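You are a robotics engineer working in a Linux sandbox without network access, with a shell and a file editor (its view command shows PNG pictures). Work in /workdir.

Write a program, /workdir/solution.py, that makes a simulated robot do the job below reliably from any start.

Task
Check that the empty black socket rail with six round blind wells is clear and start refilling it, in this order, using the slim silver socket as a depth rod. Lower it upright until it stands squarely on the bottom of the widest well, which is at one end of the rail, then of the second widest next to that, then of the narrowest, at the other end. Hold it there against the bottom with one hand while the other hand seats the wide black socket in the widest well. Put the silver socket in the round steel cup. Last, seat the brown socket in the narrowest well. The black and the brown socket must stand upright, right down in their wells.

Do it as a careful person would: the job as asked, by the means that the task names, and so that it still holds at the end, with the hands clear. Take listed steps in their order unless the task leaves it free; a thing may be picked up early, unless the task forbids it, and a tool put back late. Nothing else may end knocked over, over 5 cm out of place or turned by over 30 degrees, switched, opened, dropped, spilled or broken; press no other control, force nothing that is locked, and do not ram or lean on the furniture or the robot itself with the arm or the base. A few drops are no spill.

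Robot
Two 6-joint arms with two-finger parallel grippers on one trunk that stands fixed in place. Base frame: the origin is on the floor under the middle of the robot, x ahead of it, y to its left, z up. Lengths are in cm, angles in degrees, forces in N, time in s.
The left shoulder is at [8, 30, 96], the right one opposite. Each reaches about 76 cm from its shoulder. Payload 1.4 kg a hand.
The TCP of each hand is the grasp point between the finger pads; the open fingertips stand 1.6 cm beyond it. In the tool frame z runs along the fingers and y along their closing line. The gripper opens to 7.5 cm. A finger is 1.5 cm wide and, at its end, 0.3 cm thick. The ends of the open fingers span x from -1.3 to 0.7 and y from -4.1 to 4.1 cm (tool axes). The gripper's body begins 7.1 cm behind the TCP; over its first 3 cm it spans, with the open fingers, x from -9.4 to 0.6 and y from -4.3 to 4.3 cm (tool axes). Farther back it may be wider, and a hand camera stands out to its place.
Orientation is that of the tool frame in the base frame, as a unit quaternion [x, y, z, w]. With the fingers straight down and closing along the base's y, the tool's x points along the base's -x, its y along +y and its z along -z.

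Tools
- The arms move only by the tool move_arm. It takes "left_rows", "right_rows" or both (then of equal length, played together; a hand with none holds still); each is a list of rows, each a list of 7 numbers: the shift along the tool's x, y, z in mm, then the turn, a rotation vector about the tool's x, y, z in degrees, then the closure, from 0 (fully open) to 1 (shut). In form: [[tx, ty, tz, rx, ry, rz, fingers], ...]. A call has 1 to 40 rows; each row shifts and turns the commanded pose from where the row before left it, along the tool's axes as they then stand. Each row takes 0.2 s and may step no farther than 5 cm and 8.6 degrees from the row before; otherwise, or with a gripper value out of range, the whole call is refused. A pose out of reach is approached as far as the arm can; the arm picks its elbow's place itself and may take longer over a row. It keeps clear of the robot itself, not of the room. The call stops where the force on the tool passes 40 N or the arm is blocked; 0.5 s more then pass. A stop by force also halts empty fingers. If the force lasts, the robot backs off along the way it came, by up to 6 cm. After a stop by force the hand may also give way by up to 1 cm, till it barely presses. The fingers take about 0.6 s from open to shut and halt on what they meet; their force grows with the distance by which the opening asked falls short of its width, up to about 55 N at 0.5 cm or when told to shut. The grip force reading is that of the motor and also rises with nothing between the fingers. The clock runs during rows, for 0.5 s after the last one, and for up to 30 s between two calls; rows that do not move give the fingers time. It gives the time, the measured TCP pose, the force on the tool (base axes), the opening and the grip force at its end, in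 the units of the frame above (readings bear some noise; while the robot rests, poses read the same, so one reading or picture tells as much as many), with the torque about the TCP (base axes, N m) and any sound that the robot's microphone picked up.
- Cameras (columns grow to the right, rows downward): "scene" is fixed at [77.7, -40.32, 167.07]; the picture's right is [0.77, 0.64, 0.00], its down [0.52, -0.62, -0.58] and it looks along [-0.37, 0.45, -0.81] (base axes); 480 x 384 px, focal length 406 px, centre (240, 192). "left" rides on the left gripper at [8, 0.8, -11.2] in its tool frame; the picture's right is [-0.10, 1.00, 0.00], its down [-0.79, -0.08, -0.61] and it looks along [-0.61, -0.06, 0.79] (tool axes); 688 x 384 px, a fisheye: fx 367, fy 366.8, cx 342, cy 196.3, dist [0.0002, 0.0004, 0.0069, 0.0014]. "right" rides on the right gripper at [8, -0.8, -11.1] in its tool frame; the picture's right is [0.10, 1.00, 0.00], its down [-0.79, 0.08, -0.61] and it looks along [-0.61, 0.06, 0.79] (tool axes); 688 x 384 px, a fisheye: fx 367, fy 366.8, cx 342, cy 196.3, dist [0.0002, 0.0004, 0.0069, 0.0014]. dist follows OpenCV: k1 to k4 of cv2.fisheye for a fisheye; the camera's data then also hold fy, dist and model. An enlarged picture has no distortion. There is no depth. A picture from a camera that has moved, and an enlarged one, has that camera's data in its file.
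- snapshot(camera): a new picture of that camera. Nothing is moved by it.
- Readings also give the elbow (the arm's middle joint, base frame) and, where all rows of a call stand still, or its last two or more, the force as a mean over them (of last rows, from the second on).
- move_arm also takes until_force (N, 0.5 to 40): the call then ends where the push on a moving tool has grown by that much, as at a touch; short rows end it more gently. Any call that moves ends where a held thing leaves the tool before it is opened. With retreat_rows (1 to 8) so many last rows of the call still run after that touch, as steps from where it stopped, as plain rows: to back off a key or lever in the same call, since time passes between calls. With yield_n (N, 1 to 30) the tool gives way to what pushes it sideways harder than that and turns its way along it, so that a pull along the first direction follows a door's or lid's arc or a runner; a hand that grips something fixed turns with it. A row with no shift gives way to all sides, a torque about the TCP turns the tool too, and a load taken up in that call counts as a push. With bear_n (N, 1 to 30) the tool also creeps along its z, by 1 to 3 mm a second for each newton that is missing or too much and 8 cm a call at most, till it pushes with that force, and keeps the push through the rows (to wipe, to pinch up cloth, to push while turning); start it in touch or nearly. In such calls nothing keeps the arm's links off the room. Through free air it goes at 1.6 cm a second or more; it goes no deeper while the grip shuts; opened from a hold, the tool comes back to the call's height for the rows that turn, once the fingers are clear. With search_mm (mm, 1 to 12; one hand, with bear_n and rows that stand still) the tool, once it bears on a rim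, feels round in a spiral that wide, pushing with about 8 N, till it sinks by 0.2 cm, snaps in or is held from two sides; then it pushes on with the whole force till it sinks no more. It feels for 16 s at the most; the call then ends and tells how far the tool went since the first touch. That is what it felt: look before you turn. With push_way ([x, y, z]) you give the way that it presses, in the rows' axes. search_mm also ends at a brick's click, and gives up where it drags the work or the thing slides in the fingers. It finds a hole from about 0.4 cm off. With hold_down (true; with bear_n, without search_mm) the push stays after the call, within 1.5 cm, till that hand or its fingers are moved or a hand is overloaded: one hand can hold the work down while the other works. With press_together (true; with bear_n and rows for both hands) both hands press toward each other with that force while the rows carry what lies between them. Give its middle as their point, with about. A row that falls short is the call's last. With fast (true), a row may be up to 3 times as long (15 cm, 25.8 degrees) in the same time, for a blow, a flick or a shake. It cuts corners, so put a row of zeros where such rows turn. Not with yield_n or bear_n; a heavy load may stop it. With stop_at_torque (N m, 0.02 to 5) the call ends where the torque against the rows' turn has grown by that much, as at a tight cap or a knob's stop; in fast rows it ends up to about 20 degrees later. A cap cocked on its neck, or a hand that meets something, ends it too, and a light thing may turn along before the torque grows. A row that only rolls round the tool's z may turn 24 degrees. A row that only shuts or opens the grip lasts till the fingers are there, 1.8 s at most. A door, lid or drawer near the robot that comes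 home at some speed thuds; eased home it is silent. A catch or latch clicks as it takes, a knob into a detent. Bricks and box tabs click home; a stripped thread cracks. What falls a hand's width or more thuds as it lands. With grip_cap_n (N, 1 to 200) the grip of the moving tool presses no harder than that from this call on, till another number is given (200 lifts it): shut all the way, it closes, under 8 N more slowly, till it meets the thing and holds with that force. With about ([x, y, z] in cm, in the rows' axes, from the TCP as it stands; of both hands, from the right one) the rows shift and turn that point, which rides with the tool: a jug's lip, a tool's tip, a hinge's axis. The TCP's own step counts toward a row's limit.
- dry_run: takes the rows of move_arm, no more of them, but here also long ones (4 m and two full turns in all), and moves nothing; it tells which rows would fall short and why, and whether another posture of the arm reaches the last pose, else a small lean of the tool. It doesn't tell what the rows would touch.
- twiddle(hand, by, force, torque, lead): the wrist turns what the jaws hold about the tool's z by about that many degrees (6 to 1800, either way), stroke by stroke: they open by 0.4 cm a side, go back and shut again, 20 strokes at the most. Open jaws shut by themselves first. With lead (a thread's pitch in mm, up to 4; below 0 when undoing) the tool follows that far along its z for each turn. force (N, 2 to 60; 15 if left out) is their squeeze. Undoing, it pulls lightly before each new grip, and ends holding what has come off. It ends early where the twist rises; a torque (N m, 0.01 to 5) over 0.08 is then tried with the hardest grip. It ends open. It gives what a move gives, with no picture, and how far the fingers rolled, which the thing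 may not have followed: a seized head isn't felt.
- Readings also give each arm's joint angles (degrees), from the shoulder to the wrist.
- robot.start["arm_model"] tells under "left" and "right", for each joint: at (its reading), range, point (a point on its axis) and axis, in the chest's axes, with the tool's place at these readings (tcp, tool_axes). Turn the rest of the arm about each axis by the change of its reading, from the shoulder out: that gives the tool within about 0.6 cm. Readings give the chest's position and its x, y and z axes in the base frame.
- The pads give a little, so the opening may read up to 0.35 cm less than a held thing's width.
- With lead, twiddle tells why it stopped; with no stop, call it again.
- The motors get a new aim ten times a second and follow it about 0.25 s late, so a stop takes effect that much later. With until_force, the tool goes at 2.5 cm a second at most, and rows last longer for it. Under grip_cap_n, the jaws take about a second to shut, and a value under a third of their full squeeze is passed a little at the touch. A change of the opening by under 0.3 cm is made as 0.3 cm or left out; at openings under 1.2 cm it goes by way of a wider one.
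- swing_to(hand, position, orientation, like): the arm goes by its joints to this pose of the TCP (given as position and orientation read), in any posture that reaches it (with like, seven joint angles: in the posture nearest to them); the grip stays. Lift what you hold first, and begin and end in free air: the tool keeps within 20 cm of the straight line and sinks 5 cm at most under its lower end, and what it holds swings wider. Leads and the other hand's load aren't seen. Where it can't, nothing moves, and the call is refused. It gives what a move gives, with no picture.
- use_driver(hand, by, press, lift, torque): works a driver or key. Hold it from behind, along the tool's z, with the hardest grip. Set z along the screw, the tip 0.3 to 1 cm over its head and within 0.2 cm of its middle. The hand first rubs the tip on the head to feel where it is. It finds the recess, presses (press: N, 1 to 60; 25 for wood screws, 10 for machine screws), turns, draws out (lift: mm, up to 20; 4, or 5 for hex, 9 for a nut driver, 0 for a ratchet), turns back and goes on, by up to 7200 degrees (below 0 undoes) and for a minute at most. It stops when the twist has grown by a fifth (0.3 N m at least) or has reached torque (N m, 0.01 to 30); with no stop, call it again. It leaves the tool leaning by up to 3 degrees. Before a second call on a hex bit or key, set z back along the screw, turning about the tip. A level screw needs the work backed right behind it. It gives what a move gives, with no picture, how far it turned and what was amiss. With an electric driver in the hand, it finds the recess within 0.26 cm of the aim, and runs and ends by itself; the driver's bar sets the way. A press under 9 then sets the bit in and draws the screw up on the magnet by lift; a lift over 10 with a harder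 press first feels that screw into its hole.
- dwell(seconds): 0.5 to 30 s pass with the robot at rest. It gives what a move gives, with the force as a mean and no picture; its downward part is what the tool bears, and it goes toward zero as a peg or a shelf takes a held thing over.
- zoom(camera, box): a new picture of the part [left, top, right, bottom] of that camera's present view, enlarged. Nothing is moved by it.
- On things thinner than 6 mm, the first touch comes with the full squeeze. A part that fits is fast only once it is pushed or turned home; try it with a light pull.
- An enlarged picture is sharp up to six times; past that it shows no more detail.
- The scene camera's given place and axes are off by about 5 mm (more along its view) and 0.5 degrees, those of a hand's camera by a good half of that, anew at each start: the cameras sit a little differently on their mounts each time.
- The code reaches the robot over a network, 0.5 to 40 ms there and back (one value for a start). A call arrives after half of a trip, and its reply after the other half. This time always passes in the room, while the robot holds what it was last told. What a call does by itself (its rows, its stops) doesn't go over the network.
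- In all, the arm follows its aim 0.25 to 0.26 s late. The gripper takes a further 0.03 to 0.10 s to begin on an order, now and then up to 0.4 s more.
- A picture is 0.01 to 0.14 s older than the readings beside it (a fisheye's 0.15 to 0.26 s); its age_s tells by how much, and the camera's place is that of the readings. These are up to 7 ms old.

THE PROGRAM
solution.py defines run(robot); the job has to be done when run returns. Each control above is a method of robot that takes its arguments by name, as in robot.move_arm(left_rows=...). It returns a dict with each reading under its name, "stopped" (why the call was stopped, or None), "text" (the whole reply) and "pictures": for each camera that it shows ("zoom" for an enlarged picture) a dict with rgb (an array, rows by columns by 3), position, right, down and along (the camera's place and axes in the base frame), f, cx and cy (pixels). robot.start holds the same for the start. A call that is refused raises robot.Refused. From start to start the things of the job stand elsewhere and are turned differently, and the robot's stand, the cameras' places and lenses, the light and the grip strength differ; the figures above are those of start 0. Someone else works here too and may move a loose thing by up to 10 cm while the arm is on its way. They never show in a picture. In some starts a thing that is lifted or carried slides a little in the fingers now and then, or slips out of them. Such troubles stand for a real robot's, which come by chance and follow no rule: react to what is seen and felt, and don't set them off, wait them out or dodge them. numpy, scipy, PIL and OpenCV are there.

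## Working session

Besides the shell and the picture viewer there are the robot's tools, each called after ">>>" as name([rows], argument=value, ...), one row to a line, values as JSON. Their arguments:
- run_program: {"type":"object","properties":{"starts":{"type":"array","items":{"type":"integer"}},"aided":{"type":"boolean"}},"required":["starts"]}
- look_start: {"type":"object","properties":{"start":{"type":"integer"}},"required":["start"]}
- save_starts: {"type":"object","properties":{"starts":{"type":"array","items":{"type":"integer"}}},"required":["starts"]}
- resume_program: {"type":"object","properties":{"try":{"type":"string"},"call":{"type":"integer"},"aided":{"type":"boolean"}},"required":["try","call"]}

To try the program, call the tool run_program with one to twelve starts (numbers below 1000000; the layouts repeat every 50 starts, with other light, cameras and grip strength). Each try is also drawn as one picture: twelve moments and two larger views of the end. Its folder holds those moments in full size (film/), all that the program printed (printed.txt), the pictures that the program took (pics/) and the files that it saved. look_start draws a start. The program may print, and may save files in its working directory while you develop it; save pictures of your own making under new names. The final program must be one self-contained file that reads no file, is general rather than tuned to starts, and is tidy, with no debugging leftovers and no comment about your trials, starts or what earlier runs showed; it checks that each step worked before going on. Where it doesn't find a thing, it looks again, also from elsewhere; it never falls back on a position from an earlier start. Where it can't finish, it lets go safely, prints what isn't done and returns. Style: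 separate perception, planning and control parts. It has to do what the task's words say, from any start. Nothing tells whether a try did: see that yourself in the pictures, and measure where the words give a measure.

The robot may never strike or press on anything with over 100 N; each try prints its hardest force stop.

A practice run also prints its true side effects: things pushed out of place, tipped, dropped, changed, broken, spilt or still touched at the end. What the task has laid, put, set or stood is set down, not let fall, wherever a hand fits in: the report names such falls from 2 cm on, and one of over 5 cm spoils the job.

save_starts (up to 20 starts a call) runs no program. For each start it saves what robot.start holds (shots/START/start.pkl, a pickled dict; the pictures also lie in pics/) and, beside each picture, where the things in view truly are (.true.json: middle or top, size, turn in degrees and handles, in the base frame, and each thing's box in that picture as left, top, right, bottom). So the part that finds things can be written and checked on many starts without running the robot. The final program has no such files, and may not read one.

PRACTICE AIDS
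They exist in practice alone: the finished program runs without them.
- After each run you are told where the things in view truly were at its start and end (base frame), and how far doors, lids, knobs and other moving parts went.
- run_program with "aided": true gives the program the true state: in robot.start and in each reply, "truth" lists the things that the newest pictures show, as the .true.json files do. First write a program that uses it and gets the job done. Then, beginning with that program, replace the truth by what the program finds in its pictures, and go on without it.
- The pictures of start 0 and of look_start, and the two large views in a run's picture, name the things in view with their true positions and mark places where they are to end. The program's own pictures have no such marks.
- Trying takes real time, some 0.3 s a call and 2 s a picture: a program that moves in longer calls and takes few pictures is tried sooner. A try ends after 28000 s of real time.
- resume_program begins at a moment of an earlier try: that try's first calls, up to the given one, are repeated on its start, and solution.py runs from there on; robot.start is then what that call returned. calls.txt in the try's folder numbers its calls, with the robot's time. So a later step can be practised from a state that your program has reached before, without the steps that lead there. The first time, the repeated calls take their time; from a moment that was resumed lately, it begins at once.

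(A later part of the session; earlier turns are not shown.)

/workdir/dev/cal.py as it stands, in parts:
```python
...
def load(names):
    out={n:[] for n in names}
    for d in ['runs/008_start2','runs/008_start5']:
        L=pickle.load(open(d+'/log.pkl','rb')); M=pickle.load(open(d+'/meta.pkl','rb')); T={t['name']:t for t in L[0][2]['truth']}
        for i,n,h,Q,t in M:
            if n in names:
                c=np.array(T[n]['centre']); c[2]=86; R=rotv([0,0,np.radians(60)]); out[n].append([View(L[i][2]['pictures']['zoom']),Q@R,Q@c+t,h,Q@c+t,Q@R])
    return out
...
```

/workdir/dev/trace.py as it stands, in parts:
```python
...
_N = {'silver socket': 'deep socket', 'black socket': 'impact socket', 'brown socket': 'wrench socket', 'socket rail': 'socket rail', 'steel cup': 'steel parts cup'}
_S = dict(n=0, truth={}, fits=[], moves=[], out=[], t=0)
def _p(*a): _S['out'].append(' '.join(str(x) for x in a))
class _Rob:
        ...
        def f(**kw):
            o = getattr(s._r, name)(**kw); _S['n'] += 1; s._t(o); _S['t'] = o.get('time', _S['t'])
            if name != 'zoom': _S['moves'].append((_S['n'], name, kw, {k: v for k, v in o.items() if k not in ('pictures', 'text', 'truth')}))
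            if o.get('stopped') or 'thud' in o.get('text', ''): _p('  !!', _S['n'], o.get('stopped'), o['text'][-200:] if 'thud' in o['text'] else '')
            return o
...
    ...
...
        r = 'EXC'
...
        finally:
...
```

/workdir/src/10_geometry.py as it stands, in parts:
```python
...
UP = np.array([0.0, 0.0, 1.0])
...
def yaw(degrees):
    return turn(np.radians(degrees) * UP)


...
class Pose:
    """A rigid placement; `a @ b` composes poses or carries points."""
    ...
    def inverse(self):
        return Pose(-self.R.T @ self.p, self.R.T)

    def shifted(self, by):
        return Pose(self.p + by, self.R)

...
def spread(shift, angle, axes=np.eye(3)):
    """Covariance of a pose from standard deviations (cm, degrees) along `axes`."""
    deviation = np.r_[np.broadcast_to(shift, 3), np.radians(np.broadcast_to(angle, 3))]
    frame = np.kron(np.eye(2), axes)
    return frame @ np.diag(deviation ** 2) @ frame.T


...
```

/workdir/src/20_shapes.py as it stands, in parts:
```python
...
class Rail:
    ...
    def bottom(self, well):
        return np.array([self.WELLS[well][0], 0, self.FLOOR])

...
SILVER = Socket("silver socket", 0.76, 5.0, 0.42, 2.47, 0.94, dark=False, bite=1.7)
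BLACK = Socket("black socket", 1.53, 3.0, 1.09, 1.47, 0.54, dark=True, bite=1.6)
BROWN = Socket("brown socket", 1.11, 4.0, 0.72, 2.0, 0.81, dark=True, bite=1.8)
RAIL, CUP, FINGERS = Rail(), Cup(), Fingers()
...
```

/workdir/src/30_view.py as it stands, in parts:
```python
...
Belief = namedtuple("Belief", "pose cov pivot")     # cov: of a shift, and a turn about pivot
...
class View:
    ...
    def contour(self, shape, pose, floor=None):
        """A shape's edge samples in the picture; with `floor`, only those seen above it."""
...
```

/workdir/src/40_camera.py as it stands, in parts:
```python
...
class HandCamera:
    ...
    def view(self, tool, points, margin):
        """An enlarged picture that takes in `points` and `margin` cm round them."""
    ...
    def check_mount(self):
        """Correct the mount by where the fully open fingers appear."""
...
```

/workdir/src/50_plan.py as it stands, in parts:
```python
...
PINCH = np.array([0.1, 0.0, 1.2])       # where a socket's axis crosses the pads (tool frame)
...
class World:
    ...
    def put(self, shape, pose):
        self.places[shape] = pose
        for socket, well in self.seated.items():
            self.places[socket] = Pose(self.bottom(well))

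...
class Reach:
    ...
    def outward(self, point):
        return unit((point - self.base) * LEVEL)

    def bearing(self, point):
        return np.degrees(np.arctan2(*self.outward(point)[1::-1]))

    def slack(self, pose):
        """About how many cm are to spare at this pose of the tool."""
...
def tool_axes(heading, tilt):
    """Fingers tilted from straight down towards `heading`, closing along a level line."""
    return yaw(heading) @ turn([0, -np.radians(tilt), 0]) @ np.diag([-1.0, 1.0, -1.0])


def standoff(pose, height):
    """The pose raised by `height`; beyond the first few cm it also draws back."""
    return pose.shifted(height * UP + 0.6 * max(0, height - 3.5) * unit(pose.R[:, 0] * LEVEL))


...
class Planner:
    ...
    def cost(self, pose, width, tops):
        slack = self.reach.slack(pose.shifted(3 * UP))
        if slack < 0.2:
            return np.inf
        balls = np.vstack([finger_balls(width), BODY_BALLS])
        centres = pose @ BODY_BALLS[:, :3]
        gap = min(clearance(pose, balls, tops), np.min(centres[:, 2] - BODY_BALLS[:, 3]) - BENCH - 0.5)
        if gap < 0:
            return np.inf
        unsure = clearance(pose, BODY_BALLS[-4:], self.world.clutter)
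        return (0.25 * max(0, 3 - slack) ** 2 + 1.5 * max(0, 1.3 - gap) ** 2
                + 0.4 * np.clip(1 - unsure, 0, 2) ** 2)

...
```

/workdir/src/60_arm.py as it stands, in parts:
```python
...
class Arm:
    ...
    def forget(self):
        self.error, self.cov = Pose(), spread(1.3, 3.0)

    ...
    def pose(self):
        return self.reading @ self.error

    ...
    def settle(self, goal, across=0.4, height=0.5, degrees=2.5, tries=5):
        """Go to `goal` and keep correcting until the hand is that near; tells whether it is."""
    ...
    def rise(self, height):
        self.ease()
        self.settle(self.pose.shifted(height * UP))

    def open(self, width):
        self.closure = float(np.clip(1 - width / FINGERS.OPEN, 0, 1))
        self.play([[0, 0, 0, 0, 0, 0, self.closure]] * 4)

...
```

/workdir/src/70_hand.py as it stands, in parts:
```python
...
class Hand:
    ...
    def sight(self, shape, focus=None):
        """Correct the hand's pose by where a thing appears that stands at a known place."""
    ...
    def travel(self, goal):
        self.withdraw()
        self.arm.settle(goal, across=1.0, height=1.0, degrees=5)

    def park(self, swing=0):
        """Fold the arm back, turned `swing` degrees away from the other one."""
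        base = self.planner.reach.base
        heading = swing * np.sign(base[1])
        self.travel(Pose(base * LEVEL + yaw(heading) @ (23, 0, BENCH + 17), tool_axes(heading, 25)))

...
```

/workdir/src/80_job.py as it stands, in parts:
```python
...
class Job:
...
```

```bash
def locate(view, shape, belief, radius, floor=-np.inf):
    m = _loc(view, shape, belief, radius, floor); _S['m'] = m; _S.setdefault('ms', []).append(m); _S['v'] = view; _S['b'] = (belief, radius, floor); return m
def _keep(kind, hand, shape, pose):
    v = _S['v']; b, r, fl = _S['b']
    _S['fits'].append(dict(n=_S['n'], kind=kind, side=hand.side, shape=getattr(shape, 'name', 'fingers'), cam=(v.pose.p, v.pose.R), f=v.f, c=v.centre + .5, jpg=cv2.imencode('.png', v.rgb)[1],
        blocked=cv2.imencode('.png', np.clip(v.blocked_beyond * 4, 0, 255).astype(np.uint8))[1], belief=(b.pose.p, b.pose.R, b.cov, b.pivot), radius=r, floor=fl, pose=(pose.p, pose.R), truth=dict(_S['truth'])))
def _wrap(cls, name, after=None, before=None):
    g = getattr(cls, name)
    def f(self, *a, **k):
        pre = before(self, *a, **k) if before else None
        r = 'EXC'
        try: r = g(self, *a, **k); return r
        finally:
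            if after: after(self, pre, r, *a, **k)
    setattr(cls, name, f)
def _sight(h, pre, r, shape, *a):
    m = _S['m']; _keep('sight', h, shape, m.pose); d = h.arm.pose
    _p(f'  {_S["n"]:3d} sight {h.side[0]} {shape.name[:6]} sc {m.score:.2f} sh {m.share:.2f} ppc {_S["v"].pixels_per_cm(m.pose.p):3.0f} tipz {(d @ h.arm.tip)[2]:.2f} d', d.p - pre.p, np.degrees(turn_vector(d.R @ pre.R.T)).round(1), 'err', d.p - h.arm.reading.p, np.degrees(turn_vector(h.arm.error.R)).round(1), 'FAIL' if r == 'EXC' else '')
_wrap(Hand, 'sight', _sight, lambda h, *a: h.arm.pose)
def _grip(h, pre, r, *a, **k):
    if r == 'EXC': return
    a_, b_ = _S['ms'][-2:]; g = h.grip.pose; s = h.arm.pose @ g; _keep('grip', h, h.held, s); c, t = _true(h.held); e = s @ (h.held.height / 2 * UP) - c
    if RAIL in h.world.places:
        rel = h.world.places[RAIL]; tr = _S['truth']['socket rail']; Tr = Pose(np.array(tr['centre']) - 1.1 * UP, yaw(tr['yaw'] + 180)); e = Tr @ rel.inverse() @ s @ (h.held.height / 2 * UP) - c
    o = h.planner.reach.outward(s.p); e = np.array([e @ o, e @ np.cross(UP, o), e[2]])
    _p(f'  {_S["n"]:3d} grip  {h.side[0]} {h.held.name[:6]} sc {a_.score:.2f}/{b_.score:.2f} mer {a_.merit:.2f}/{b_.merit:.2f} sh {a_.share:.2f} w {h.arm.width} foot', g.p, 'd', g.p - pre.p, f'{degrees_between(g.axis, pre.axis):.1f} lean {s.lean:.1f} true {t} est-true', e)
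_wrap(Hand, 'check_grip', _grip, lambda h, *a, **k: h.grip.pose)
_wrap(HandCamera, 'check_mount', lambda c, pre, r: (_keep('mount', c, FINGERS, _S['m'].pose), _p('  mount', c.side, f'{_S["m"].score:.2f}', _S['m'].pose.p)))
_wrap(Arm, 'settle', lambda a, pre, r, goal, *x, **k: _p(f'  {_S["n"]:3d} settle {a.side[0]} {_S["n"] - pre} calls {r}', a.miss(goal)[0], f'{np.degrees(np.linalg.norm(a.miss(goal)[1])):.1f}') if r is not True or _S['n'] - pre > 3 else 0, lambda *a, **k: _S['n'])
_wrap(Arm, 'sink', lambda a, pre, r, goal, *x: _p(f'  {_S["n"]:3d} sink {a.side[0]} {_S["n"] - pre} calls pressed {a.pressed:.2f} miss', a.miss(goal)[0], f'{np.degrees(np.linalg.norm(a.miss(goal)[1])):.1f}'), lambda *a, **k: _S['n'])
_wrap(Planner, 'grasp', lambda p, pre, r, s, *a: _p('  plan', s.name, r if r == 'EXC' or r[1] is None else f'cost {r[0]:.2f} tilt {degrees_between(r[1].axis, -UP):.0f} slant {np.degrees(np.arctan2(*r[1].axis[1::-1])) - p.reach.bearing(r[1].p):.0f}'))
for _m in ('fetch', 'sound', 'seat', 'stand', 'put_in_cup'):
    def _end(h, pre, r, *a, _m=_m, **k):
        s = h.held or pre or SILVER
        if _S['truth'] and r != 'EXC': h.arm.robot.zoom(camera='scene', box=[0, 0, 480, 384])
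        _p(f'{_S["n"]:3d} END {_m} {h.side} t={_S["t"]}', s.name, *_true(s), 'EXC' if r == 'EXC' else '')
    _wrap(Hand, _m, _end, lambda h, *a, **k: h.held)
_fnd = find
def find(view, shape, *a, **k):
    _S['ms'] = []; r = _fnd(view, shape, *a, **k); ms = sorted(_S['ms'], key=lambda m: -m.merit)
    other = [m for m in ms if np.linalg.norm(m.pose.p - ms[0].pose.p) > 2.5 or (shape is RAIL and m.pose.gap(ms[0].pose)[1] > 30)]
    _p(f'  {_S["n"]:3d} find', shape.name, r.p if r else None, 'true', _true(shape)[0], f'sc {ms[0].score:.2f} sh {ms[0].share:.2f}' if ms else '', f'next {other[0].score:.2f}' if other else '')
    if _S.get('lastv') is not view: _S['lastv'] = view; _S['fits'].append(dict(n=_S['n'], kind='survey', cam=(view.pose.p, view.pose.R), f=view.f, c=view.centre + .5, jpg=cv2.imencode('.png', view.rgb)[1], truth=dict(_S['truth'])))
    return r
_run = run
def run(robot):
    try: _run(_Rob(robot))
    except Exception: _p(_tb.format_exc()); print(_tb.format_exc()[-300:])
    open('trace.txt', 'w').write('\n'.join(_S['out']) + '\n'); _pk.dump(dict(fits=_S['fits'], moves=_S['moves']), open('trace.pkl', 'wb'))
E
cat > dev/build.sh <<'E'
#!/bin/bash
cd /workdir; cat src/*.py > dev/prog.py
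if [ "$1" = final ]; then cp dev/prog.py solution.py; else cat dev/prog.py dev/trace.py $1 > solution.py; fi
python3 -c "import ast;ast.parse(open('solution.py').read())" && wc -l dev/prog.py
E
chmod +x dev/build.sh; dev/build.sh
cat > dev/t_plan.py <<'E'
import sys,pickle,time; sys.path.insert(0,'dev'); from prog import *; from lay import layout; import kin
np.set_printoptions(suppress=True,precision=2,linewidth=170)
N={SILVER:'deep socket',BLACK:'impact socket',BROWN:'wrench socket',RAIL:'socket rail',CUP:'steel parts cup'}
for s in range(40):
    st=pickle.load(open(f'shots/{s}/start.pkl','rb')); T=layout(s); w=World()
    for k,n in N.items(): w.put(k,Pose([*T[n]['centre'][:2],86],yaw(60)))
    L,R=[Planner(Reach(st,h),w) for h in('left','right')]; t0=time.time(); out=[]
    for P,sock,er in ((L,SILVER,[L.in_well(0),L.in_well(1)]),(R,SILVER,[R.in_well(5),R.in_cup()]),(L,BLACK,[L.in_well(0)]),(R,BROWN,[R.in_well(5)])):
        c,g=P.grasp(sock,er)
        if g is None: out.append('NONE'); continue
        d=P.delivery(sock,g.inverse()@w.places[sock],er[-1])
        out.append(f'{c:4.1f} t{degrees_between(g.axis,-UP):2.0f} s{np.degrees(np.arctan2(*g.axis[1::-1]))-P.reach.bearing(g.p):3.0f}'+(f' (near {np.linalg.norm((d[1].foot-w.places[CUP].p)[:2]):.1f} lean {d[1].lean} drop {d[1].drop})' if len(er[-1])>1 else ''))
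    print(s,' | '.join(out),f'{time.time()-t0:.1f}s')
print([round(R.reach.slack(Pose([6+r,-30,90],tool_axes(0,t))),2) for t,r in((25,50),(25,55),(50,66),(0,44))])
E
python3 dev/t_plan.py
```

```text
1059 dev/prog.py
0  0.6 t42 s  0 |  0.8 t48 s  0 (near 0.0 lean 0 drop 0) |  0.5 t42 s  0 |  0.1 t27 s  0 0.2s
1  1.0 t57 s  0 |  4.5 t54 s  0 (near 1.0 lean 10 drop 0.7) |  1.8 t51 s  0 |  0.3 t33 s  0 1.0s
2  0.5 t39 s  0 |  0.3 t33 s -0 (near 0.0 lean 0 drop 0) |  0.4 t39 s -0 |  0.2 t30 s -0 0.2s
3  0.7 t48 s  0 |  0.0 t24 s  0 (near 0.0 lean 0 drop 0) |  0.6 t45 s -0 |  0.0 t24 s  0 0.2s
4  1.2 t57 s  0 |  0.3 t33 s  0 (near 0.0 lean 0 drop 0) |  1.8 t51 s -0 |  0.3 t33 s  0 0.2s
5  0.6 t42 s  0 |  1.9 t57 s -0 (near 1.0 lean 0 drop 0) |  0.5 t42 s  0 |  0.2 t30 s  0 0.6s
6  0.3 t33 s  0 |  0.1 t27 s -0 (near 0.0 lean 0 drop 0) |  0.3 t33 s  0 |  0.0 t24 s -0 0.2s
7  0.8 t48 s  0 |  6.5 t57 s  0 (near 2.8 lean 10 drop 1.4) |  0.7 t48 s -0 |  0.5 t39 s -0 0.7s
8  0.9 t54 s  0 |  4.1 t54 s  0 (near 1.0 lean 10 drop 0.7) |  0.8 t51 s  0 |  0.4 t36 s  0 1.1s
9  0.3 t33 s  0 |  0.0 t24 s  0 (near 0.0 lean 0 drop 0) |  0.3 t33 s  0 |  0.1 t27 s  0 0.1s
10  0.8 t48 s -0 |  0.5 t42 s  0 (near 0.0 lean 0 drop 0) |  0.7 t48 s  0 |  0.5 t39 s  0 0.2s
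11  0.9 t54 s  0 |  0.9 t54 s  0 (near 0.0 lean 0 drop 0) |  0.8 t51 s  0 |  0.4 t36 s -0 0.3s
12  0.4 t36 s -0 |  0.4 t36 s -0 (near 0.0 lean 0 drop 0) |  0.4 t36 s -0 |  0.4 t36 s  0 0.2s
13  0.7 t48 s  0 |  0.6 t45 s  0 (near 0.0 lean 0 drop 0) |  0.6 t45 s -0 |  0.0 t24 s  0 0.2s
14  0.9 t54 s  0 |  0.4 t36 s -0 (near 0.0 lean 0 drop 0) |  0.8 t51 s -0 |  0.4 t36 s -0 0.1s
15  0.6 t42 s  0 |  0.7 t48 s  0 (near 0.0 lean 0 drop 0) |  0.5 t42 s  0 |  0.1 t27 s  0 0.1s
16  0.4 t36 s  0 |  0.4 t39 s -0 (near 0.0 lean 0 drop 0) |  0.4 t36 s -0 |  0.5 t42 s -0 0.2s
17  1.0 t57 s -0 |  0.6 t45 s  0 (near 0.0 lean 0 drop 0) |  1.8 t51 s  0 |  0.3 t33 s  0 0.3s
18  0.6 t42 s  0 |  0.3 t33 s  0 (near 0.0 lean 0 drop 0) |  0.5 t42 s  0 |  0.1 t27 s  0 0.2s
19  0.9 t54 s  0 |  1.0 t57 s  0 (near 0.0 lean 0 drop 0) |  0.8 t51 s -0 |  0.4 t36 s  0 0.3s
20  0.8 t48 s  0 |  0.5 t42 s -0 (near 0.0 lean 0 drop 0) |  0.7 t48 s -0 |  0.5 t39 s  0 0.1s
21  0.6 t42 s -0 |  0.6 t45 s  0 (near 0.0 lean 0 drop 0) |  0.5 t42 s  0 |  0.1 t27 s  0 0.2s
22  0.5 t39 s  0 |  0.6 t42 s  0 (near 0.0 lean 0 drop 0) |  0.5 t36 s  0 |  0.2 t30 s -0 0.1s
23  0.9 t54 s -0 |  0.9 t54 s  0 (near 0.0 lean 0 drop 0) |  0.8 t51 s  0 |  0.4 t36 s  0 0.5s
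24  0.8 t48 s  0 |  1.0 t54 s  0 (near 0.0 lean 0 drop 0) |  0.7 t48 s  0 |  0.7 t48 s  0 0.4s
25  0.2 t30 s  0 |  0.2 t30 s  0 (near 0.0 lean 0 drop 0) |  0.1 t27 s  0 |  0.0 t24 s  0 0.2s
26  0.2 t30 s  0 |  0.4 t36 s  0 (near 0.0 lean 0 drop 0) |  0.1 t27 s  0 |  0.0 t24 s  0 0.2s
27  1.0 t57 s  0 |  1.0 t54 s  0 (near 0.0 lean 0 drop 0) |  1.9 t51 s -0 |  0.9 t54 s  0 0.2s
28  0.6 t42 s -0 |  0.1 t27 s  0 (near 0.0 lean 0 drop 0) |  0.5 t42 s  0 |  0.1 t27 s  0 0.2s
29  0.9 t54 s -0 |  6.8 t57 s  0 (near 2.8 lean 10 drop 1.4) |  1.0 t51 s  0 |  0.4 t36 s  0 0.7s
30  0.6 t42 s  0 |  0.1 t27 s -0 (near 0.0 lean 0 drop 0) |  0.5 t42 s  0 |  0.1 t27 s  0 0.2s
31  0.8 t48 s -0 |  1.0 t54 s  0 (near 0.0 lean 0 drop 0) |  0.7 t48 s  0 |  0.7 t45 s  0 0.4s
32  1.0 t57 s  0 |  0.7 t48 s  0 (near 0.0 lean 0 drop 0) |  1.8 t51 s  0 |  0.3 t33 s -0 0.3s
33  0.3 t33 s  0 |  0.5 t42 s  0 (near 0.0 lean 0 drop 0) |  0.3 t33 s  0 |  0.0 t24 s -0 0.2s
34  0.6 t42 s  0 |  0.3 t33 s  0 (near 0.0 lean 0 drop 0) |  0.5 t42 s  0 |  0.1 t27 s  0 0.2s
35  0.6 t42 s  0 |  0.1 t27 s  0 (near 0.0 lean 0 drop 0) |  0.5 t42 s  0 |  0.1 t27 s  0 0.2s
36  0.6 t45 s -0 |  0.8 t51 s  0 (near 0.0 lean 0 drop 0) |  0.6 t42 s  0 |  0.8 t51 s  0 0.2s
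37  0.6 t42 s  0 |  0.4 t39 s  0 (near 0.0 lean 0 drop 0) |  0.5 t42 s  0 |  0.1 t27 s  0 0.2s
38  0.5 t39 s -0 |  0.3 t33 s  0 (near 0.0 lean 0 drop 0) |  0.4 t36 s  0 |  0.2 t30 s -0 0.2s
39  0.5 t39 s  0 |  0.3 t33 s -0 (near 0.0 lean 0 drop 0) |  0.4 t39 s -0 |  0.2 t30 s  0 0.1s
[np.float64(6.24), np.float64(1.59), np.float64(1.55), np.float64(0.32)]
```

```bash
cd /workdir && sed -i 's/0.25 \* max(0, 3 - slack) \*\* 2/0.3 * max(0, 2.2 - slack) ** 2/' src/50_plan.py && dev/build.sh
```

```text
1059 dev/prog.py
```

>>> run_program(starts=[0], aided=true)

```text
start 0: the program ran to its end; ended at 313 s after 314 calls; force stops 0; side effects: rail i s8 is still touched; chest rail s21 is still touched; picture: runs/012_start0/film.png
truly, at the start (base frame, cm): deep socket middle [46.3, 3.2, 88.5], turned -65.0 degrees; 21 mm well of the 14 to 21 mm rail top [62.0, 6.9, 86.4], turned -120.0 degrees; 19 mm well of the 14 to 21 mm rail top [60.2, 3.8, 86.4], turned -120.0 degrees; 14 mm well of the 14 to 21 mm rail top [53.8, -7.3, 86.4], turned -120.0 degrees; impact socket middle [52.3, 23.8, 87.5], turned 153.0 degrees; steel parts cup middle [68.9, -20.3, 88.5], turned 89.0 degrees; wrench socket middle [43.5, -3.1, 88.0], turned 81.0 degrees; angle iron middle [39.5, -36.3, 87.5], turned -90.0 degrees; box of staples middle [41.5, 36.0, 87.7], turned -80.0 degrees; wire wheel eye shield middle [43.4, 44.5, 107.3], turned to -0.0 degrees (shut 0.0, open 70.0); wire wheel middle [53.0, 44.5, 98.5], turned to 0.0 degrees (shut 0.0, open 360.0); tape measure middle [53.9, -46.8, 89.5], turned -50.0 degrees; grinder switch middle [46.1, 56.0, 89.6], turned to -0.0 degrees (shut 0.0, open 50.0); socket rail middle [58.0, 0.0, 87.1], turned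 -120.0 degrees; grinding wheel eye shield middle [43.4, 67.5, 107.3], turned to -0.0 degrees (shut 0.0, open 70.0); grinding wheel middle [53.0, 67.5, 98.5], turned to 0.0 degrees (shut 0.0, open 360.0)
truly, at the end (base frame, cm): deep socket middle [54.8, -6.8, 88.9], turned -84.0 degrees; 21 mm well of the 14 to 21 mm rail top [62.8, 7.1, 86.4], turned -120.0 degrees; 19 mm well of the 14 to 21 mm rail top [61.0, 3.9, 86.4], turned -120.0 degrees; 14 mm well of the 14 to 21 mm rail top [54.5, -7.1, 86.4], turned -120.0 degrees; impact socket middle [63.2, 6.9, 90.6], turned 138.0 degrees; steel parts cup middle [68.9, -20.3, 88.5], turned 89.0 degrees; wrench socket middle [43.5, -3.1, 88.0], turned 81.0 degrees; socket rail middle [58.8, 0.2, 87.1], turned -120.0 degrees; angle iron middle [39.5, -36.3, 87.5], turned -90.0 degrees; bench grinder cord middle [80.1, 36.2, 90.0]; box of staples middle [41.5, 36.0, 87.7], turned -80.0 degrees; wire wheel middle [53.0, 44.5, 98.5], turned to 0.0 degrees (shut 0.0, open 360.0); tape measure middle [53.9, -46.8, 89.5], turned -50.0 degrees; ratchet strap middle [81.4, -36.9, 89.5], turned -60.0 degrees; wire wheel eye shield middle [43.4, 44.5, 107.3], turned to -0.0 degrees (shut 0.0, open 70.0)
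truly, parts that move: wire wheel eye shield turns from 0 (shut) to 70 (open) degrees: -0 at the start, -0 to -0 on the way, -0 at the end; wire wheel turns from 0 (shut) to 360 (open) degrees: 0 at the start, 0 to 0 on the way, 0 at the end; grinder switch turns from 0 (shut) to 50 (open) degrees: -0 at the start, -0 to -0 on the way, -0 at the end; grinding wheel eye shield turns from 0 (shut) to 70 (open) degrees: -0 at the start, -0 to -0 on the way, -0 at the end; grinding wheel turns from 0 (shut) to 360 (open) degrees: 0 at the start, 0 to 0 on the way, 0 at the end
        ~^^^^^^^^^^^^^^^
  File "solution.py", line 988, in seat
    self.lower_into(well, 0.5)
    ~~~~~~~~~~~~~~~^^^^^^^^^^^
  File "solution.py", line 969, in lower_into
    raise Mishap(f"the {socket.name} does not go into its well")
<run_path>.Mishap: the black socket does not go into its well
```

```bash
cd /workdir && cut -c1-190 runs/012_start0/trace.txt | head -120
```

```text
  mount left 1.01 [ 0.06  0.09 -0.33]
  mount right 0.98 [0.1  0.03 0.05]
   18 find socket rail [57.45 -0.08 86.  ] true [58.   0.  87.1] sc 0.85 sh 1.00 next 0.60
   18 find steel cup [ 68.41 -20.13  86.  ] true [ 68.9 -20.3  88.5] sc 0.76 sh 1.00 next 0.26
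   18 find black socket [51.59 23.5  86.  ] true [52.3 23.8 87.5] sc 0.68 sh 1.00 next 0.38
   18 find brown socket [43.1  -3.28 86.  ] true [43.5 -3.1 88. ] sc 0.69 sh 1.00 next 0.43
   18 find silver socket [45.77  3.   86.  ] true [46.3  3.2 88.5] sc 0.69 sh 1.00 next 0.41
  plan silver socket cost 0.47 tilt 39 slant 0
   20 sight l silver sc 0.87 sh 1.00 ppc  49 tipz 98.82 d [-0.76  0.3  -0.35] [-0.1  1.2 -0.1] err [-0.76  0.3  -0.35] [ 0.6  1.  -0.4] 
   23 sight l silver sc 0.82 sh 1.00 ppc  93 tipz 94.86 d [ 0.03 -0.03  0.  ] [-0.1  0.   0. ] err [-0.72  0.27 -0.37] [ 0.7  1.  -0.5] 
   26 sight l silver sc 0.83 sh 1.00 ppc  85 tipz 92.65 d [-0.   -0.03  0.03] [-0.1 -0.2  0.2] err [-0.72  0.25 -0.33] [ 0.5  0.8 -0.6] 
   30 sight l silver sc 0.77 sh 1.00 ppc  85 tipz 90.50 d [ 0.03 -0.03 -0.04] [-0.1 -0.2 -0. ] err [-0.69  0.22 -0.37] [ 0.5  0.6 -0.6] 
   34 sight l silver sc 0.75 sh 1.00 ppc  89 tipz 89.95 d [-0.03 -0.09  0.01] [-0.1 -0.   0.2] err [-0.73  0.13 -0.36] [ 0.4  0.5 -0.8] 
   35 sight l silver sc 0.75 sh 1.00 ppc  96 tipz 89.95 d [0.01 0.02 0.  ] [ 0.  -0.  -1.9] err [-0.72  0.15 -0.36] [1.6 0.5 0.7] 
   39 grip  l silver sc 0.78/0.78 mer 0.65/0.65 sh 0.84 w 1.37 foot [2.6  0.   4.27] d [-0.02 -0.03  0.03] 0.1 lean 0.2 true 0 est-true [0.09 0.07 0.1 ]
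 40 END fetch left t=43.7 silver socket [46.2  3.2 90.7] 0 
   45 sight l socket sc 0.72 sh 0.76 ppc  32 tipz 92.78 d [ 0.11 -0.02 -0.21] [-0.1  1.3  1.1] err [-0.62 -0.04 -0.57] [ 1.4  1.7 -0.5] 
   46 grip  l silver sc 0.75/0.75 mer 0.63/0.63 sh 0.84 w 1.39 foot [2.61 0.01 4.26] d [ 0.01  0.01 -0.01] 0.1 lean 1.4 true 0 est-true [ 0.21  0.02 -0.22]
   48 sight l socket sc 0.66 sh 0.61 ppc  45 tipz 90.88 d [-0.11  0.09  0.16] [0.2 0.2 0.2] err [-0.72  0.06 -0.42] [ 1.2  2.  -0.6] 
   49 grip  l silver sc 0.75/0.75 mer 0.62/0.63 sh 0.84 w 1.39 foot [2.61 0.01 4.25] d [ 0.  0. -0.] 0.0 lean 0.3 true 1 est-true [ 0.06  0.06 -0.02]
   51 sight l socket sc 0.72 sh 0.59 ppc  44 tipz 88.86 d [-0.08 -0.01  0.03] [0.2 0.1 0.3] err [-0.8   0.07 -0.4 ] [ 0.9  2.2 -0.7] 
   52 grip  l silver sc 0.78/0.79 mer 0.66/0.66 sh 0.84 w 1.39 foot [2.6  0.01 4.27] d [-0.01  0.    0.01] 0.1 lean 0.3 true 1 est-true [ 0.01 -0.03 -0.04]
   56 sink l 4 calls pressed 0.00 miss [ 0.06  0.03 -0.28] 0.6
   59 sink l 3 calls pressed 0.65 miss [-0.38  0.19 -0.01] 0.8
 61 END sound left t=64.0 silver socket [62.3  6.8 88.9] 2 
   68 sight l socket sc 0.78 sh 0.90 ppc  28 tipz 92.37 d [-0.04  0.17 -0.08] [ 0.2 -0.3  1.2] err [-0.83  0.28 -0.47] [-0.1  2.  -1.4] 
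   69 grip  l silver sc 0.73/0.73 mer 0.61/0.62 sh 0.84 w 1.39 foot [2.61 0.02 4.26] d [ 0.01  0.01 -0.01] 0.2 lean 0.9 true 1 est-true [-0.03  0.03 -0.03]
   73 sight l socket sc 0.76 sh 0.84 ppc  33 tipz 90.13 d [-0.01 -0.03  0.02] [0.2 0.  0.2] err [-0.83  0.27 -0.46] [-0.4  2.1 -1.4] 
   74 grip  l silver sc 0.75/0.76 mer 0.63/0.63 sh 0.84 w 1.39 foot [2.61 0.02 4.26] d [-0. -0.  0.] 0.0 lean 0.1 true 1 est-true [-0.02 -0.01  0.03]
   78 sight l socket sc 0.75 sh 0.80 ppc  34 tipz 89.04 d [-0.04 -0.08 -0.01] [ 0.   0.  -0.2] err [-0.87  0.19 -0.47] [-0.2  2.1 -1.3] 
   79 grip  l silver sc 0.80/0.80 mer 0.67/0.67 sh 0.84 w 1.39 foot [2.6  0.01 4.27] d [-0.01 -0.    0.01] 0.2 lean 0.1 true 2 est-true [ 0.02  0.02 -0.06]
   83 sink l 4 calls pressed 0.00 miss [ 0.01  0.01 -0.97] 0.2
   88 sink l 5 calls pressed 0.61 miss [-0.35  0.19  0.04] 1.1
 90 END sound left t=92.5 silver socket [60.6  3.6 88.9] 3 
   95 grip  l silver sc 0.75/0.75 mer 0.63/0.63 sh 0.84 w 1.39 foot [2.6  0.01 4.27] d [-0. -0.  0.] 0.0 lean 1.2 true 0 est-true [-0.01  0.38 -0.02]
   98 grip  l silver sc 0.76/0.76 mer 0.63/0.63 sh 0.83 w 1.37 foot [2.6  0.02 4.28] d [-0.  0.  0.] 0.1 lean 1.0 true 2 est-true [-0.02  0.25 -0.14]
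  107 sink l 9 calls pressed 0.65 miss [-0.4   0.27  0.12] 1.1
112 END stand left t=117.1 silver socket [46.9  2.7 88.5] 0 
  plan silver socket cost 0.72 tilt 48 slant 0
  115 sight r silver sc 0.75 sh 1.00 ppc  50 tipz 97.70 d [-0.52 -1.32 -1.21] [ 0.2  3.6 -0.2] err [-0.52 -1.32 -1.21] [-1.4  2.6  1.9] 
  118 sight r silver sc 0.76 sh 0.80 ppc 106 tipz 95.01 d [-0.17  0.26 -0.  ] [ 0.   0.1 -1.5] err [-0.58 -1.08 -1.24] [-0.4  2.7  2.9] 
  121 sight r silver sc 0.73 sh 1.00 ppc  95 tipz 92.58 d [-0.14  0.29 -0.03] [-0.   0.1 -2. ] err [-0.68 -0.81 -1.27] [1.2 2.9 4.2] 
  124 sight r silver sc 0.77 sh 1.00 ppc  85 tipz 90.63 d [0.01 0.04 0.01] [ 0. -0.  0.] err [-0.65 -0.8  -1.25] [1.1 2.9 4.2] 
  127 sight r silver sc 0.72 sh 1.00 ppc  92 tipz 89.94 d [0.01 0.03 0.02] [-0.   0.1 -0. ] err [-0.65 -0.77 -1.23] [1.1 3.  4.3] 
  128 sight r silver sc 0.71 sh 1.00 ppc  97 tipz 89.94 d [ 0. -0.  0.] [-0.   0.   0.1] err [-0.64 -0.77 -1.22] [1.  3.  4.3] 
  132 grip  r silver sc 0.73/0.73 mer 0.57/0.58 sh 0.79 w 1.37 foot [3.01 0.02 3.86] d [-0.04 -0.02  0.07] 0.6 lean 0.8 true 0 est-true [0.38 0.16 0.1 ]
133 END fetch right t=140.1 silver socket [47.   2.8 91.1] 0 
  137 sight r socket sc 0.86 sh 1.00 ppc  30 tipz 93.15 d [ 0.25 -0.01 -0.09] [-0.1  0.6  2.5] err [-0.55 -0.61 -1.32] [-1.   3.5  2.8] 
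  138 grip  r silver sc 0.76/0.77 mer 0.60/0.60 sh 0.79 w 1.37 foot [3.01 0.03 3.86] d [ 0.    0.   -0.01] 0.0 lean 0.3 true 0 est-true [-0.03  0.02 -0.04]
  141 sight r socket sc 0.78 sh 0.99 ppc  45 tipz 90.32 d [ 0.19 -0.25  0.1 ] [ 0.   0.1 -0.2] err [-0.38 -0.84 -1.22] [-0.9  3.6  2.9] 
  142 grip  r silver sc 0.83/0.83 mer 0.65/0.66 sh 0.79 w 1.37 foot [3.02 0.02 3.84] d [ 0.   -0.01 -0.01] 0.1 lean 0.1 true 1 est-true [ 0.01  0.03 -0.07]
  144 sight r socket sc 0.71 sh 0.92 ppc  48 tipz 89.10 d [-0.02 -0.02  0.  ] [ 0.1  0.1 -0. ] err [-0.4  -0.85 -1.22] [-1.   3.7  3. ] 
  145 grip  r silver sc 0.81/0.82 mer 0.63/0.64 sh 0.79 w 1.37 foot [3.02 0.01 3.84] d [ 0.01 -0.01  0.  ] 0.2 lean 0.2 true 1 est-true [-0.   -0.05 -0.01]
  150 sink r 5 calls pressed 0.00 miss [-0.05 -0.05 -0.99] 0.1
  157 sink r 7 calls pressed 1.37 miss [-0.59 -0.36  0.09] 1.6
159 END sound right t=165.7 silver socket [54.4 -6.8 88.9] 2 
  plan black socket cost 0.45 tilt 39 slant 0
  161 sight l black  sc 0.69 sh 1.00 ppc  47 tipz 97.23 d [ 0.39 -0.16 -0.08] [-0.5 -1.  -0. ] err [-0.5  -0.26 -0.55] [ 0.1  1.1 -1.5] 
  166 sight l black  sc 0.64 sh 1.00 ppc  88 tipz 92.84 d [ 0.01  0.   -0.  ] [-0.2 -0.2 -0. ] err [-0.5  -0.25 -0.54] [ 0.2  0.9 -1.5] 
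  169 sight l black  sc 0.62 sh 1.00 ppc  95 tipz 90.86 d [0.01 0.04 0.09] [-0.  -0.1 -0.2] err [-0.48 -0.21 -0.45] [ 0.3  0.8 -1.4] 
  171 sight l black  sc 0.66 sh 1.00 ppc 101 tipz 88.73 d [0.01 0.06 0.07] [-0.1 -0.1 -0.1] err [-0.47 -0.14 -0.37] [ 0.4  0.7 -1.4] 
  174 sight l black  sc 0.61 sh 1.00 ppc 111 tipz 88.07 d [ 0.01 -0.04  0.02] [-0.  -0.1  0. ] err [-0.47 -0.18 -0.36] [ 0.4  0.6 -1.4] 
  175 sight l black  sc 0.60 sh 1.00 ppc 121 tipz 88.07 d [-0.  0. -0.] [-0.  -0.  -0.1] err [-0.47 -0.18 -0.36] [ 0.5  0.5 -1.4] 
  179 grip  l black  sc 0.65/0.65 mer 0.47/0.50 sh 0.78 w 3.1 foot [1.27 0.05 2.98] d [-0.25 -0.    0.25] 0.8 lean 1.0 true 1 est-true [0.86 0.21 0.05]
180 END fetch left t=184.6 black socket [52.5 23.7 90.1] 1 
  185 sight l socket sc 0.78 sh 0.85 ppc  28 tipz 93.02 d [-0.82  0.25 -0.  ] [0.8 1.2 0.4] err [-1.33  0.18 -0.36] [-0.   1.9 -1.5] 
  186 grip  l black  sc 0.62/0.62 mer 0.49/0.49 sh 0.79 w 3.1 foot [1.28 0.05 2.97] d [ 0.    0.   -0.01] 0.0 lean 1.4 true 1 est-true [-0.31 -0.04  0.13]
  191 settle l 5 calls True [-0.03  0.06 -0.04] 0.4
  192 sight l socket sc 0.74 sh 0.66 ppc  41 tipz 90.37 d [-0.11 -0.1  -0.08] [0.3 0.2 0.1] err [-1.42  0.1  -0.46] [-0.3  2.2 -1.4] 
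  193 grip  l black  sc 0.63/0.65 mer 0.49/0.50 sh 0.78 w 3.1 foot [1.28 0.05 2.97] d [ 0. -0.  0.] 0.0 lean 0.7 true 1 est-true [-0.37 -0.06  0.07]
  197 settle l 4 calls True [ 0.04 -0.05  0.22] 0.4
  198 sight l socket sc 0.67 sh 0.57 ppc  43 tipz 88.79 d [-0.07 -0.12  0.  ] [ 0.   0.  -0.2] err [-1.49 -0.03 -0.46] [-0.2  2.3 -1.3] 
  199 grip  l black  sc 0.48/0.58 mer 0.38/0.45 sh 0.79 w 3.1 foot [1.45 0.03 2.74] d [ 0.17 -0.02 -0.24] 1.2 lean 1.5 true 1 est-true [-0.59  0.02  0.17]
  203 sight l socket sc 0.68 sh 0.56 ppc  44 tipz 88.85 d [-0.03 -0.02 -0.02] [ 0.   0.1 -0. ] err [-1.51 -0.05 -0.51] [-0.2  2.4 -1.3] 
  204 grip  l black  sc 0.58/0.58 mer 0.45/0.45 sh 0.78 w 3.1 foot [1.45 0.03 2.74] d [-0.   -0.    0.01] 0.0 lean 0.5 true 2 est-true [-0.49  0.04  0.14]
  211 sink l 7 calls pressed 1.25 miss [-0.31  0.04 -1.78] 1.2
  218 settle l 6 calls False [ 0.07 -0.05  0.16] 0.2
  219 sight l socket sc 0.68 sh 0.57 ppc  41 tipz 88.91 d [0.07 0.12 0.07] [ 0.  -0.  -0.1] err [-1.44  0.07 -0.46] [-0.1  2.4 -1.2] 
  220 grip  l black  sc 0.60/0.61 mer 0.47/0.47 sh 0.78 w 3.1 foot [1.44 0.03 2.75] d [-0.  0.  0.] 0.1 lean 0.1 true 2 est-true [-0.53 -0.01  0.11]
  223 sight l socket sc 0.68 sh 0.54 ppc  45 tipz 88.94 d [ 0.05  0.15 -0.  ] [ 0. -0.  0.] err [-1.39  0.21 -0.46] [-0.2  2.4 -1.3] 
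  224 grip  l black  sc 0.59/0.59 mer 0.46/0.46 sh 0.78 w 3.1 foot [1.44 0.03 2.75] d [-0.  0.  0.] 0.0 lean 0.1 true 2 est-true [-0.52  0.05  0.14]
  228 sight l socket sc 0.67 sh 0.55 ppc  45 tipz 88.93 d [ 0.    0.02 -0.  ] [-0.1  0.   0.1] err [-1.38  0.23 -0.46] [-0.1  2.3 -1.4] 
  229 grip  l black  sc 0.59/0.59 mer 0.46/0.46 sh 0.78 w 3.1 foot [1.44 0.03 2.75] d [-0. -0.  0.] 0.0 lean 0.2 true 2 est-true [-0.52 -0.04  0.13]
  236 sink l 7 calls pressed 1.31 miss [-0.35  0.23 -1.75] 0.6
  240 sight l socket sc 0.68 sh 0.58 ppc  42 tipz 88.93 d [-0.07 -0.04 -0.01] [-0.1 -0.   0.2] err [-1.46  0.2  -0.45] [-0.2  2.3 -1.6] 
  241 grip  l black  sc 0.59/0.59 mer 0.46/0.46 sh 0.78 w 3.1 foot [1.44 0.03 2.75] d [-0. -0.  0.] 0.0 lean 0.8 true 2 est-true [-0.34 -0.02  0.13]
  246 settle l 5 calls True [ 0.04 -0.03  0.23] 0.9
  247 sight l socket sc 0.68 sh 0.57 ppc  43 tipz 88.74 d [-0.08 -0.03 -0.06] [ 0.1  0.1 -0. ] err [-1.54  0.18 -0.51] [-0.2  2.4 -1.5] 
  248 grip  l black  sc 0.57/0.57 mer 0.44/0.44 sh 0.78 w 3.1 foot [1.44 0.03 2.75] d [ 0.  0. -0.] 0.0 lean 1.0 true 1 est-true [-0.39  0.04  0.14]
  252 settle l 4 calls True [-0.05  0.01  0.09] 0.3
  253 sight l socket sc 0.69 sh 0.56 ppc  44 tipz 88.90 d [-0.01 -0.07 -0.02] [ 0.1 -0.  -0.1] err [-1.55  0.11 -0.54] [-0.2  2.4 -1.3] 
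  254 grip  l black  sc 0.60/0.59 mer 0.46/0.46 sh 0.78 w 3.1 foot [1.44 0.03 2.75] d [-0. -0.  0.] 0.1 lean 0.3 true 2 est-true [-0.55 -0.03  0.1 ]
  260 sink l 6 calls pressed 1.27 miss [-0.05  0.04 -1.83] 0.6
  265 settle l 4 calls True [-0.01  0.   -0.03] 0.2
  266 sight l socket sc 0.70 sh 0.60 ppc  41 tipz 89.10 d [-0.04 -0.09  0.06] [-0.1  0.1 -0.2] err [-1.59  0.01 -0.48] [-0.   2.4 -1.3] 
  267 grip  l black  sc 0.60/0.60 mer 0.46/0.46 sh 0.78 w 3.1 foot [1.44 0.03 2.75] d [ 0. -0.  0.] 0.1 lean 0.3 true 2 est-true [-0.5  -0.01  0.1 ]
  271 sight l socket sc 0.68 sh 0.54 ppc  46 tipz 89.10 d [-0.02 -0.05  0.01] [ 0.  0. -0.] err [-1.61 -0.04 -0.47] [-0.   2.4 -1.3] 
  272 grip  l black  sc 0.61/0.61 mer 0.47/0.47 sh 0.78 w 3.1 foot [1.44 0.03 2.75] d [ 0.  0. -0.] 0.0 lean 0.3 true 2 est-true [-0.55  0.11  0.1 ]
  277 sink l 5 calls pressed 1.31 miss [-0.36  0.25 -1.81] 1.0
  284 settle l 6 calls False [ 0.07 -0.06  0.23] 0.4
  285 sight l socket sc 0.69 sh 0.61 ppc  41 tipz 88.80 d [-0.03 -0.02  0.02] [-0. -0. -0.] err [-1.63 -0.06 -0.45] [ 0.   2.4 -1.3] 
  286 grip  l black  sc 0.59/0.60 mer 0.46/0.47 sh 0.78 w 3.1 foot [1.44 0.03 2.75] d [ 0.  0. -0.] 0.1 lean 0.3 true 2 est-true [-0.58  0.03  0.1 ]
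  290 sight l socket sc 0.69 sh 0.59 ppc  43 tipz 89.27 d [ 0.01 -0.01 -0.01] [-0.  0.  0.] err [-1.62 -0.07 -0.47] [ 0.   2.4 -1.3] 
  291 grip  l black  sc 0.60/0.60 mer 0.46/0.46 sh 0.78 w 3.1 foot [1.44 0.03 2.75] d [-0.  0.  0.] 0.0 lean 0.1 true 2 est-true [-0.55  0.09  0.07]
  298 sink l 7 calls pressed 1.30 miss [-0.39  0.18 -1.79] 0.6
  305 settle l 6 calls True [-0.02 -0.03 -0.14] 0.2
  306 sight l socket sc 0.71 sh 0.61 ppc  41 tipz 89.11 d [-0.03  0.02 -0.03] [-0.1 -0.  -0.1] err [-1.65 -0.05 -0.5 ] [ 0.1  2.4 -1.2] 
  307 grip  l black  sc 0.60/0.60 mer 0.47/0.47 sh 0.78 w 3.1 foot [1.44 0.03 2.75] d [ 0.  0. -0.] 0.1 lean 0.1 true 2 est-true [-0.65  0.04  0.11]
  313 sink l 6 calls pressed 1.30 miss [-0.33  0.13 -1.8 ] 1.1
314 END seat left t=313.3 black socket [63.2  6.9 90.6] 3 EXC
Traceback (most recent call last):
  File "solution.py", line 1129, in run
    try: _run(_Rob(robot))
         ~~~~^^^^^^^^^^^^^
  File "solution.py", line 1059, in run
    Job(robot).work()
    ~~~~~~~~~~~~~~~^^
  File "solution.py", line 1050, in work
    filler.seat(WIDEST)
    ~~~~~~~~~~~^^^^^^^^
```

View /workdir/runs/012_start0/film.png

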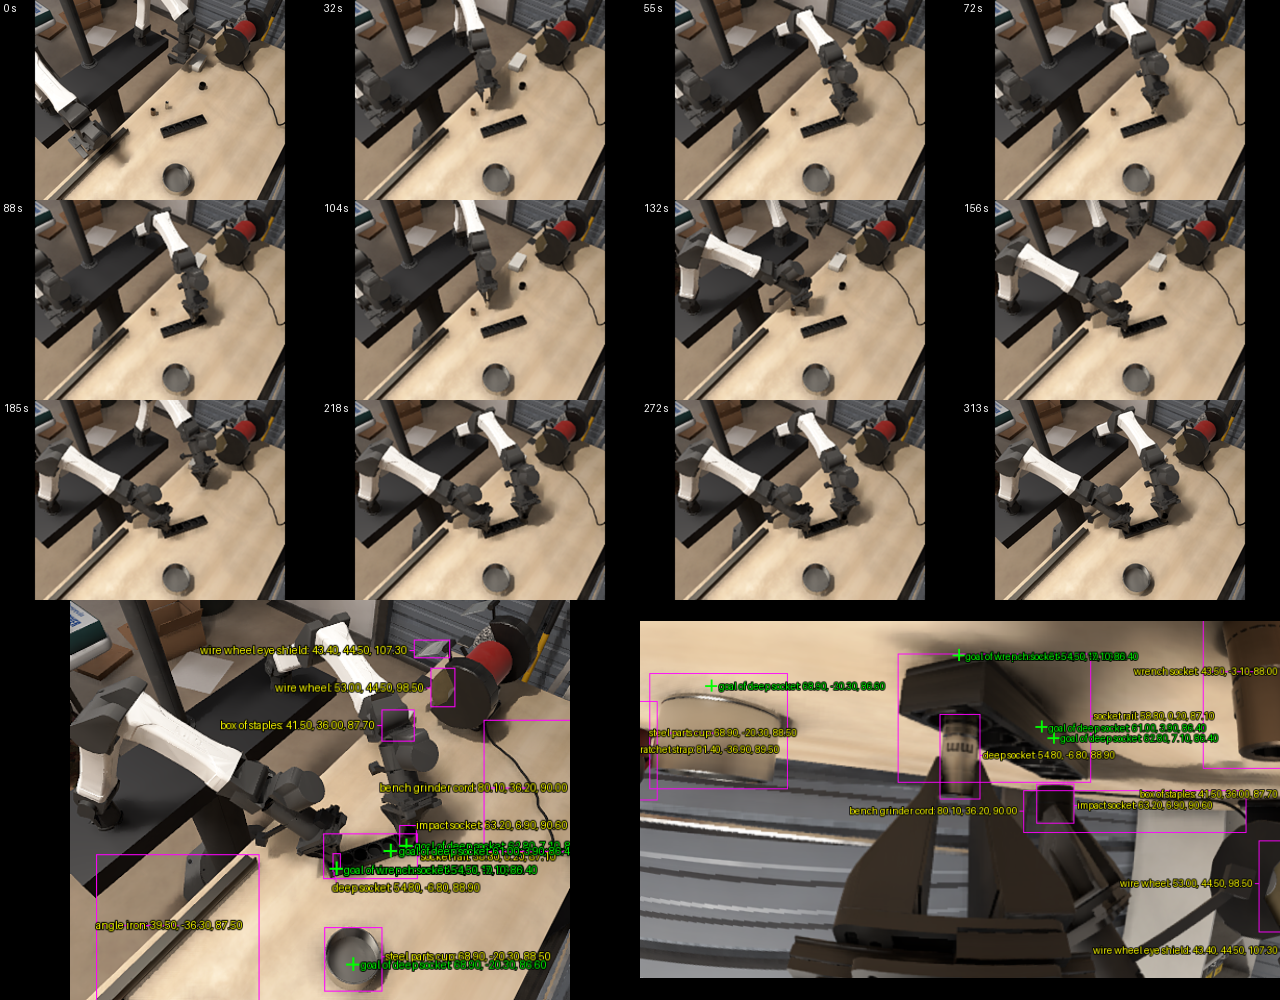

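```bash
cd /workdir && cat > dev/x1.py <<'E'
def _run(robot):
    job = Job(robot); w = job.world
    for hand in job.hands:
        hand.arm.rise(11); hand.park(); hand.camera.check_mount()
    for sh in (RAIL, CUP, BLACK, BROWN, SILVER):
        t = _S['truth'][_N[sh.name]]; w.put(sh, Pose([*t['centre'][:2], 86], yaw(60)))
    def grab(h):
        g = _S['n']
        for sh, pl in w.places.items():
            P = pl @ sh.corners; loc = (h.arm.pose @ h.camera.mount).inverse() @ P; a = np.degrees(np.arctan2(loc[:, :2], loc[:, 2:])).mean(0)
            if abs(a[0]) > 42 or not -30 < a[1] < 22: continue
            v = h.view(P, 1.5, sh)
            if v.contour(sh, pl, 0).share < .4: continue
            _S['v'] = v; _S['b'] = (Belief(pl, h.arm.cov, h.arm.pose.p), 1, 0); _keep(f'group{g}', h, sh, pl)
    for h, things in zip(job.hands, ((BLACK, SILVER, 0), (BROWN, SILVER, 5))):
        for th in things:
            p = w.places[th].p + th.height * UP if isinstance(th, Socket) else w.bottom(th) + 3.5 * UP
            for tilt, sl in ((27, 0), (46, -15), (38, 20)):
                R = tool_axes(h.planner.reach.bearing(p) + sl, tilt); g = Pose(p - R @ PINCH, R)
                while h.planner.reach.slack(g.shifted(3 * UP)) < 1: g = g.shifted(-h.planner.reach.outward(p))
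                h.arm.cov = h.arm.cov + spread((1, 1, .3), .5)
                try:
                    h.travel(standoff(g, 7)); h.sight(th if isinstance(th, Socket) else RAIL)
                    if tilt == 27: grab(h)
                    h.arm.settle(standoff(g, 1.5 if tilt < 40 else 2.5)); h.sight(th if isinstance(th, Socket) else RAIL); grab(h); h.arm.settle(standoff(g, 7))
                except Mishap as e: _p(e); h.arm.forget()
        h.park()
E
dev/build.sh dev/x1.py; python3 - <<'E'
import pickle
d=pickle.load(open('/workdir/runs/012_start0/trace.pkl','rb'))
print([f['truth']['deep socket'] for f in d['fits'] if f['n']==79])
E
```

```text
1059 dev/prog.py
[{'name': 'deep socket', 'centre': [60.2, 3.7, 91.6], 'size': [1.5, 1.5, 5.0], 'yaw': -59.0, 'tilt': 2, 'foot_top_z': [89.0, 94.1]}]
```

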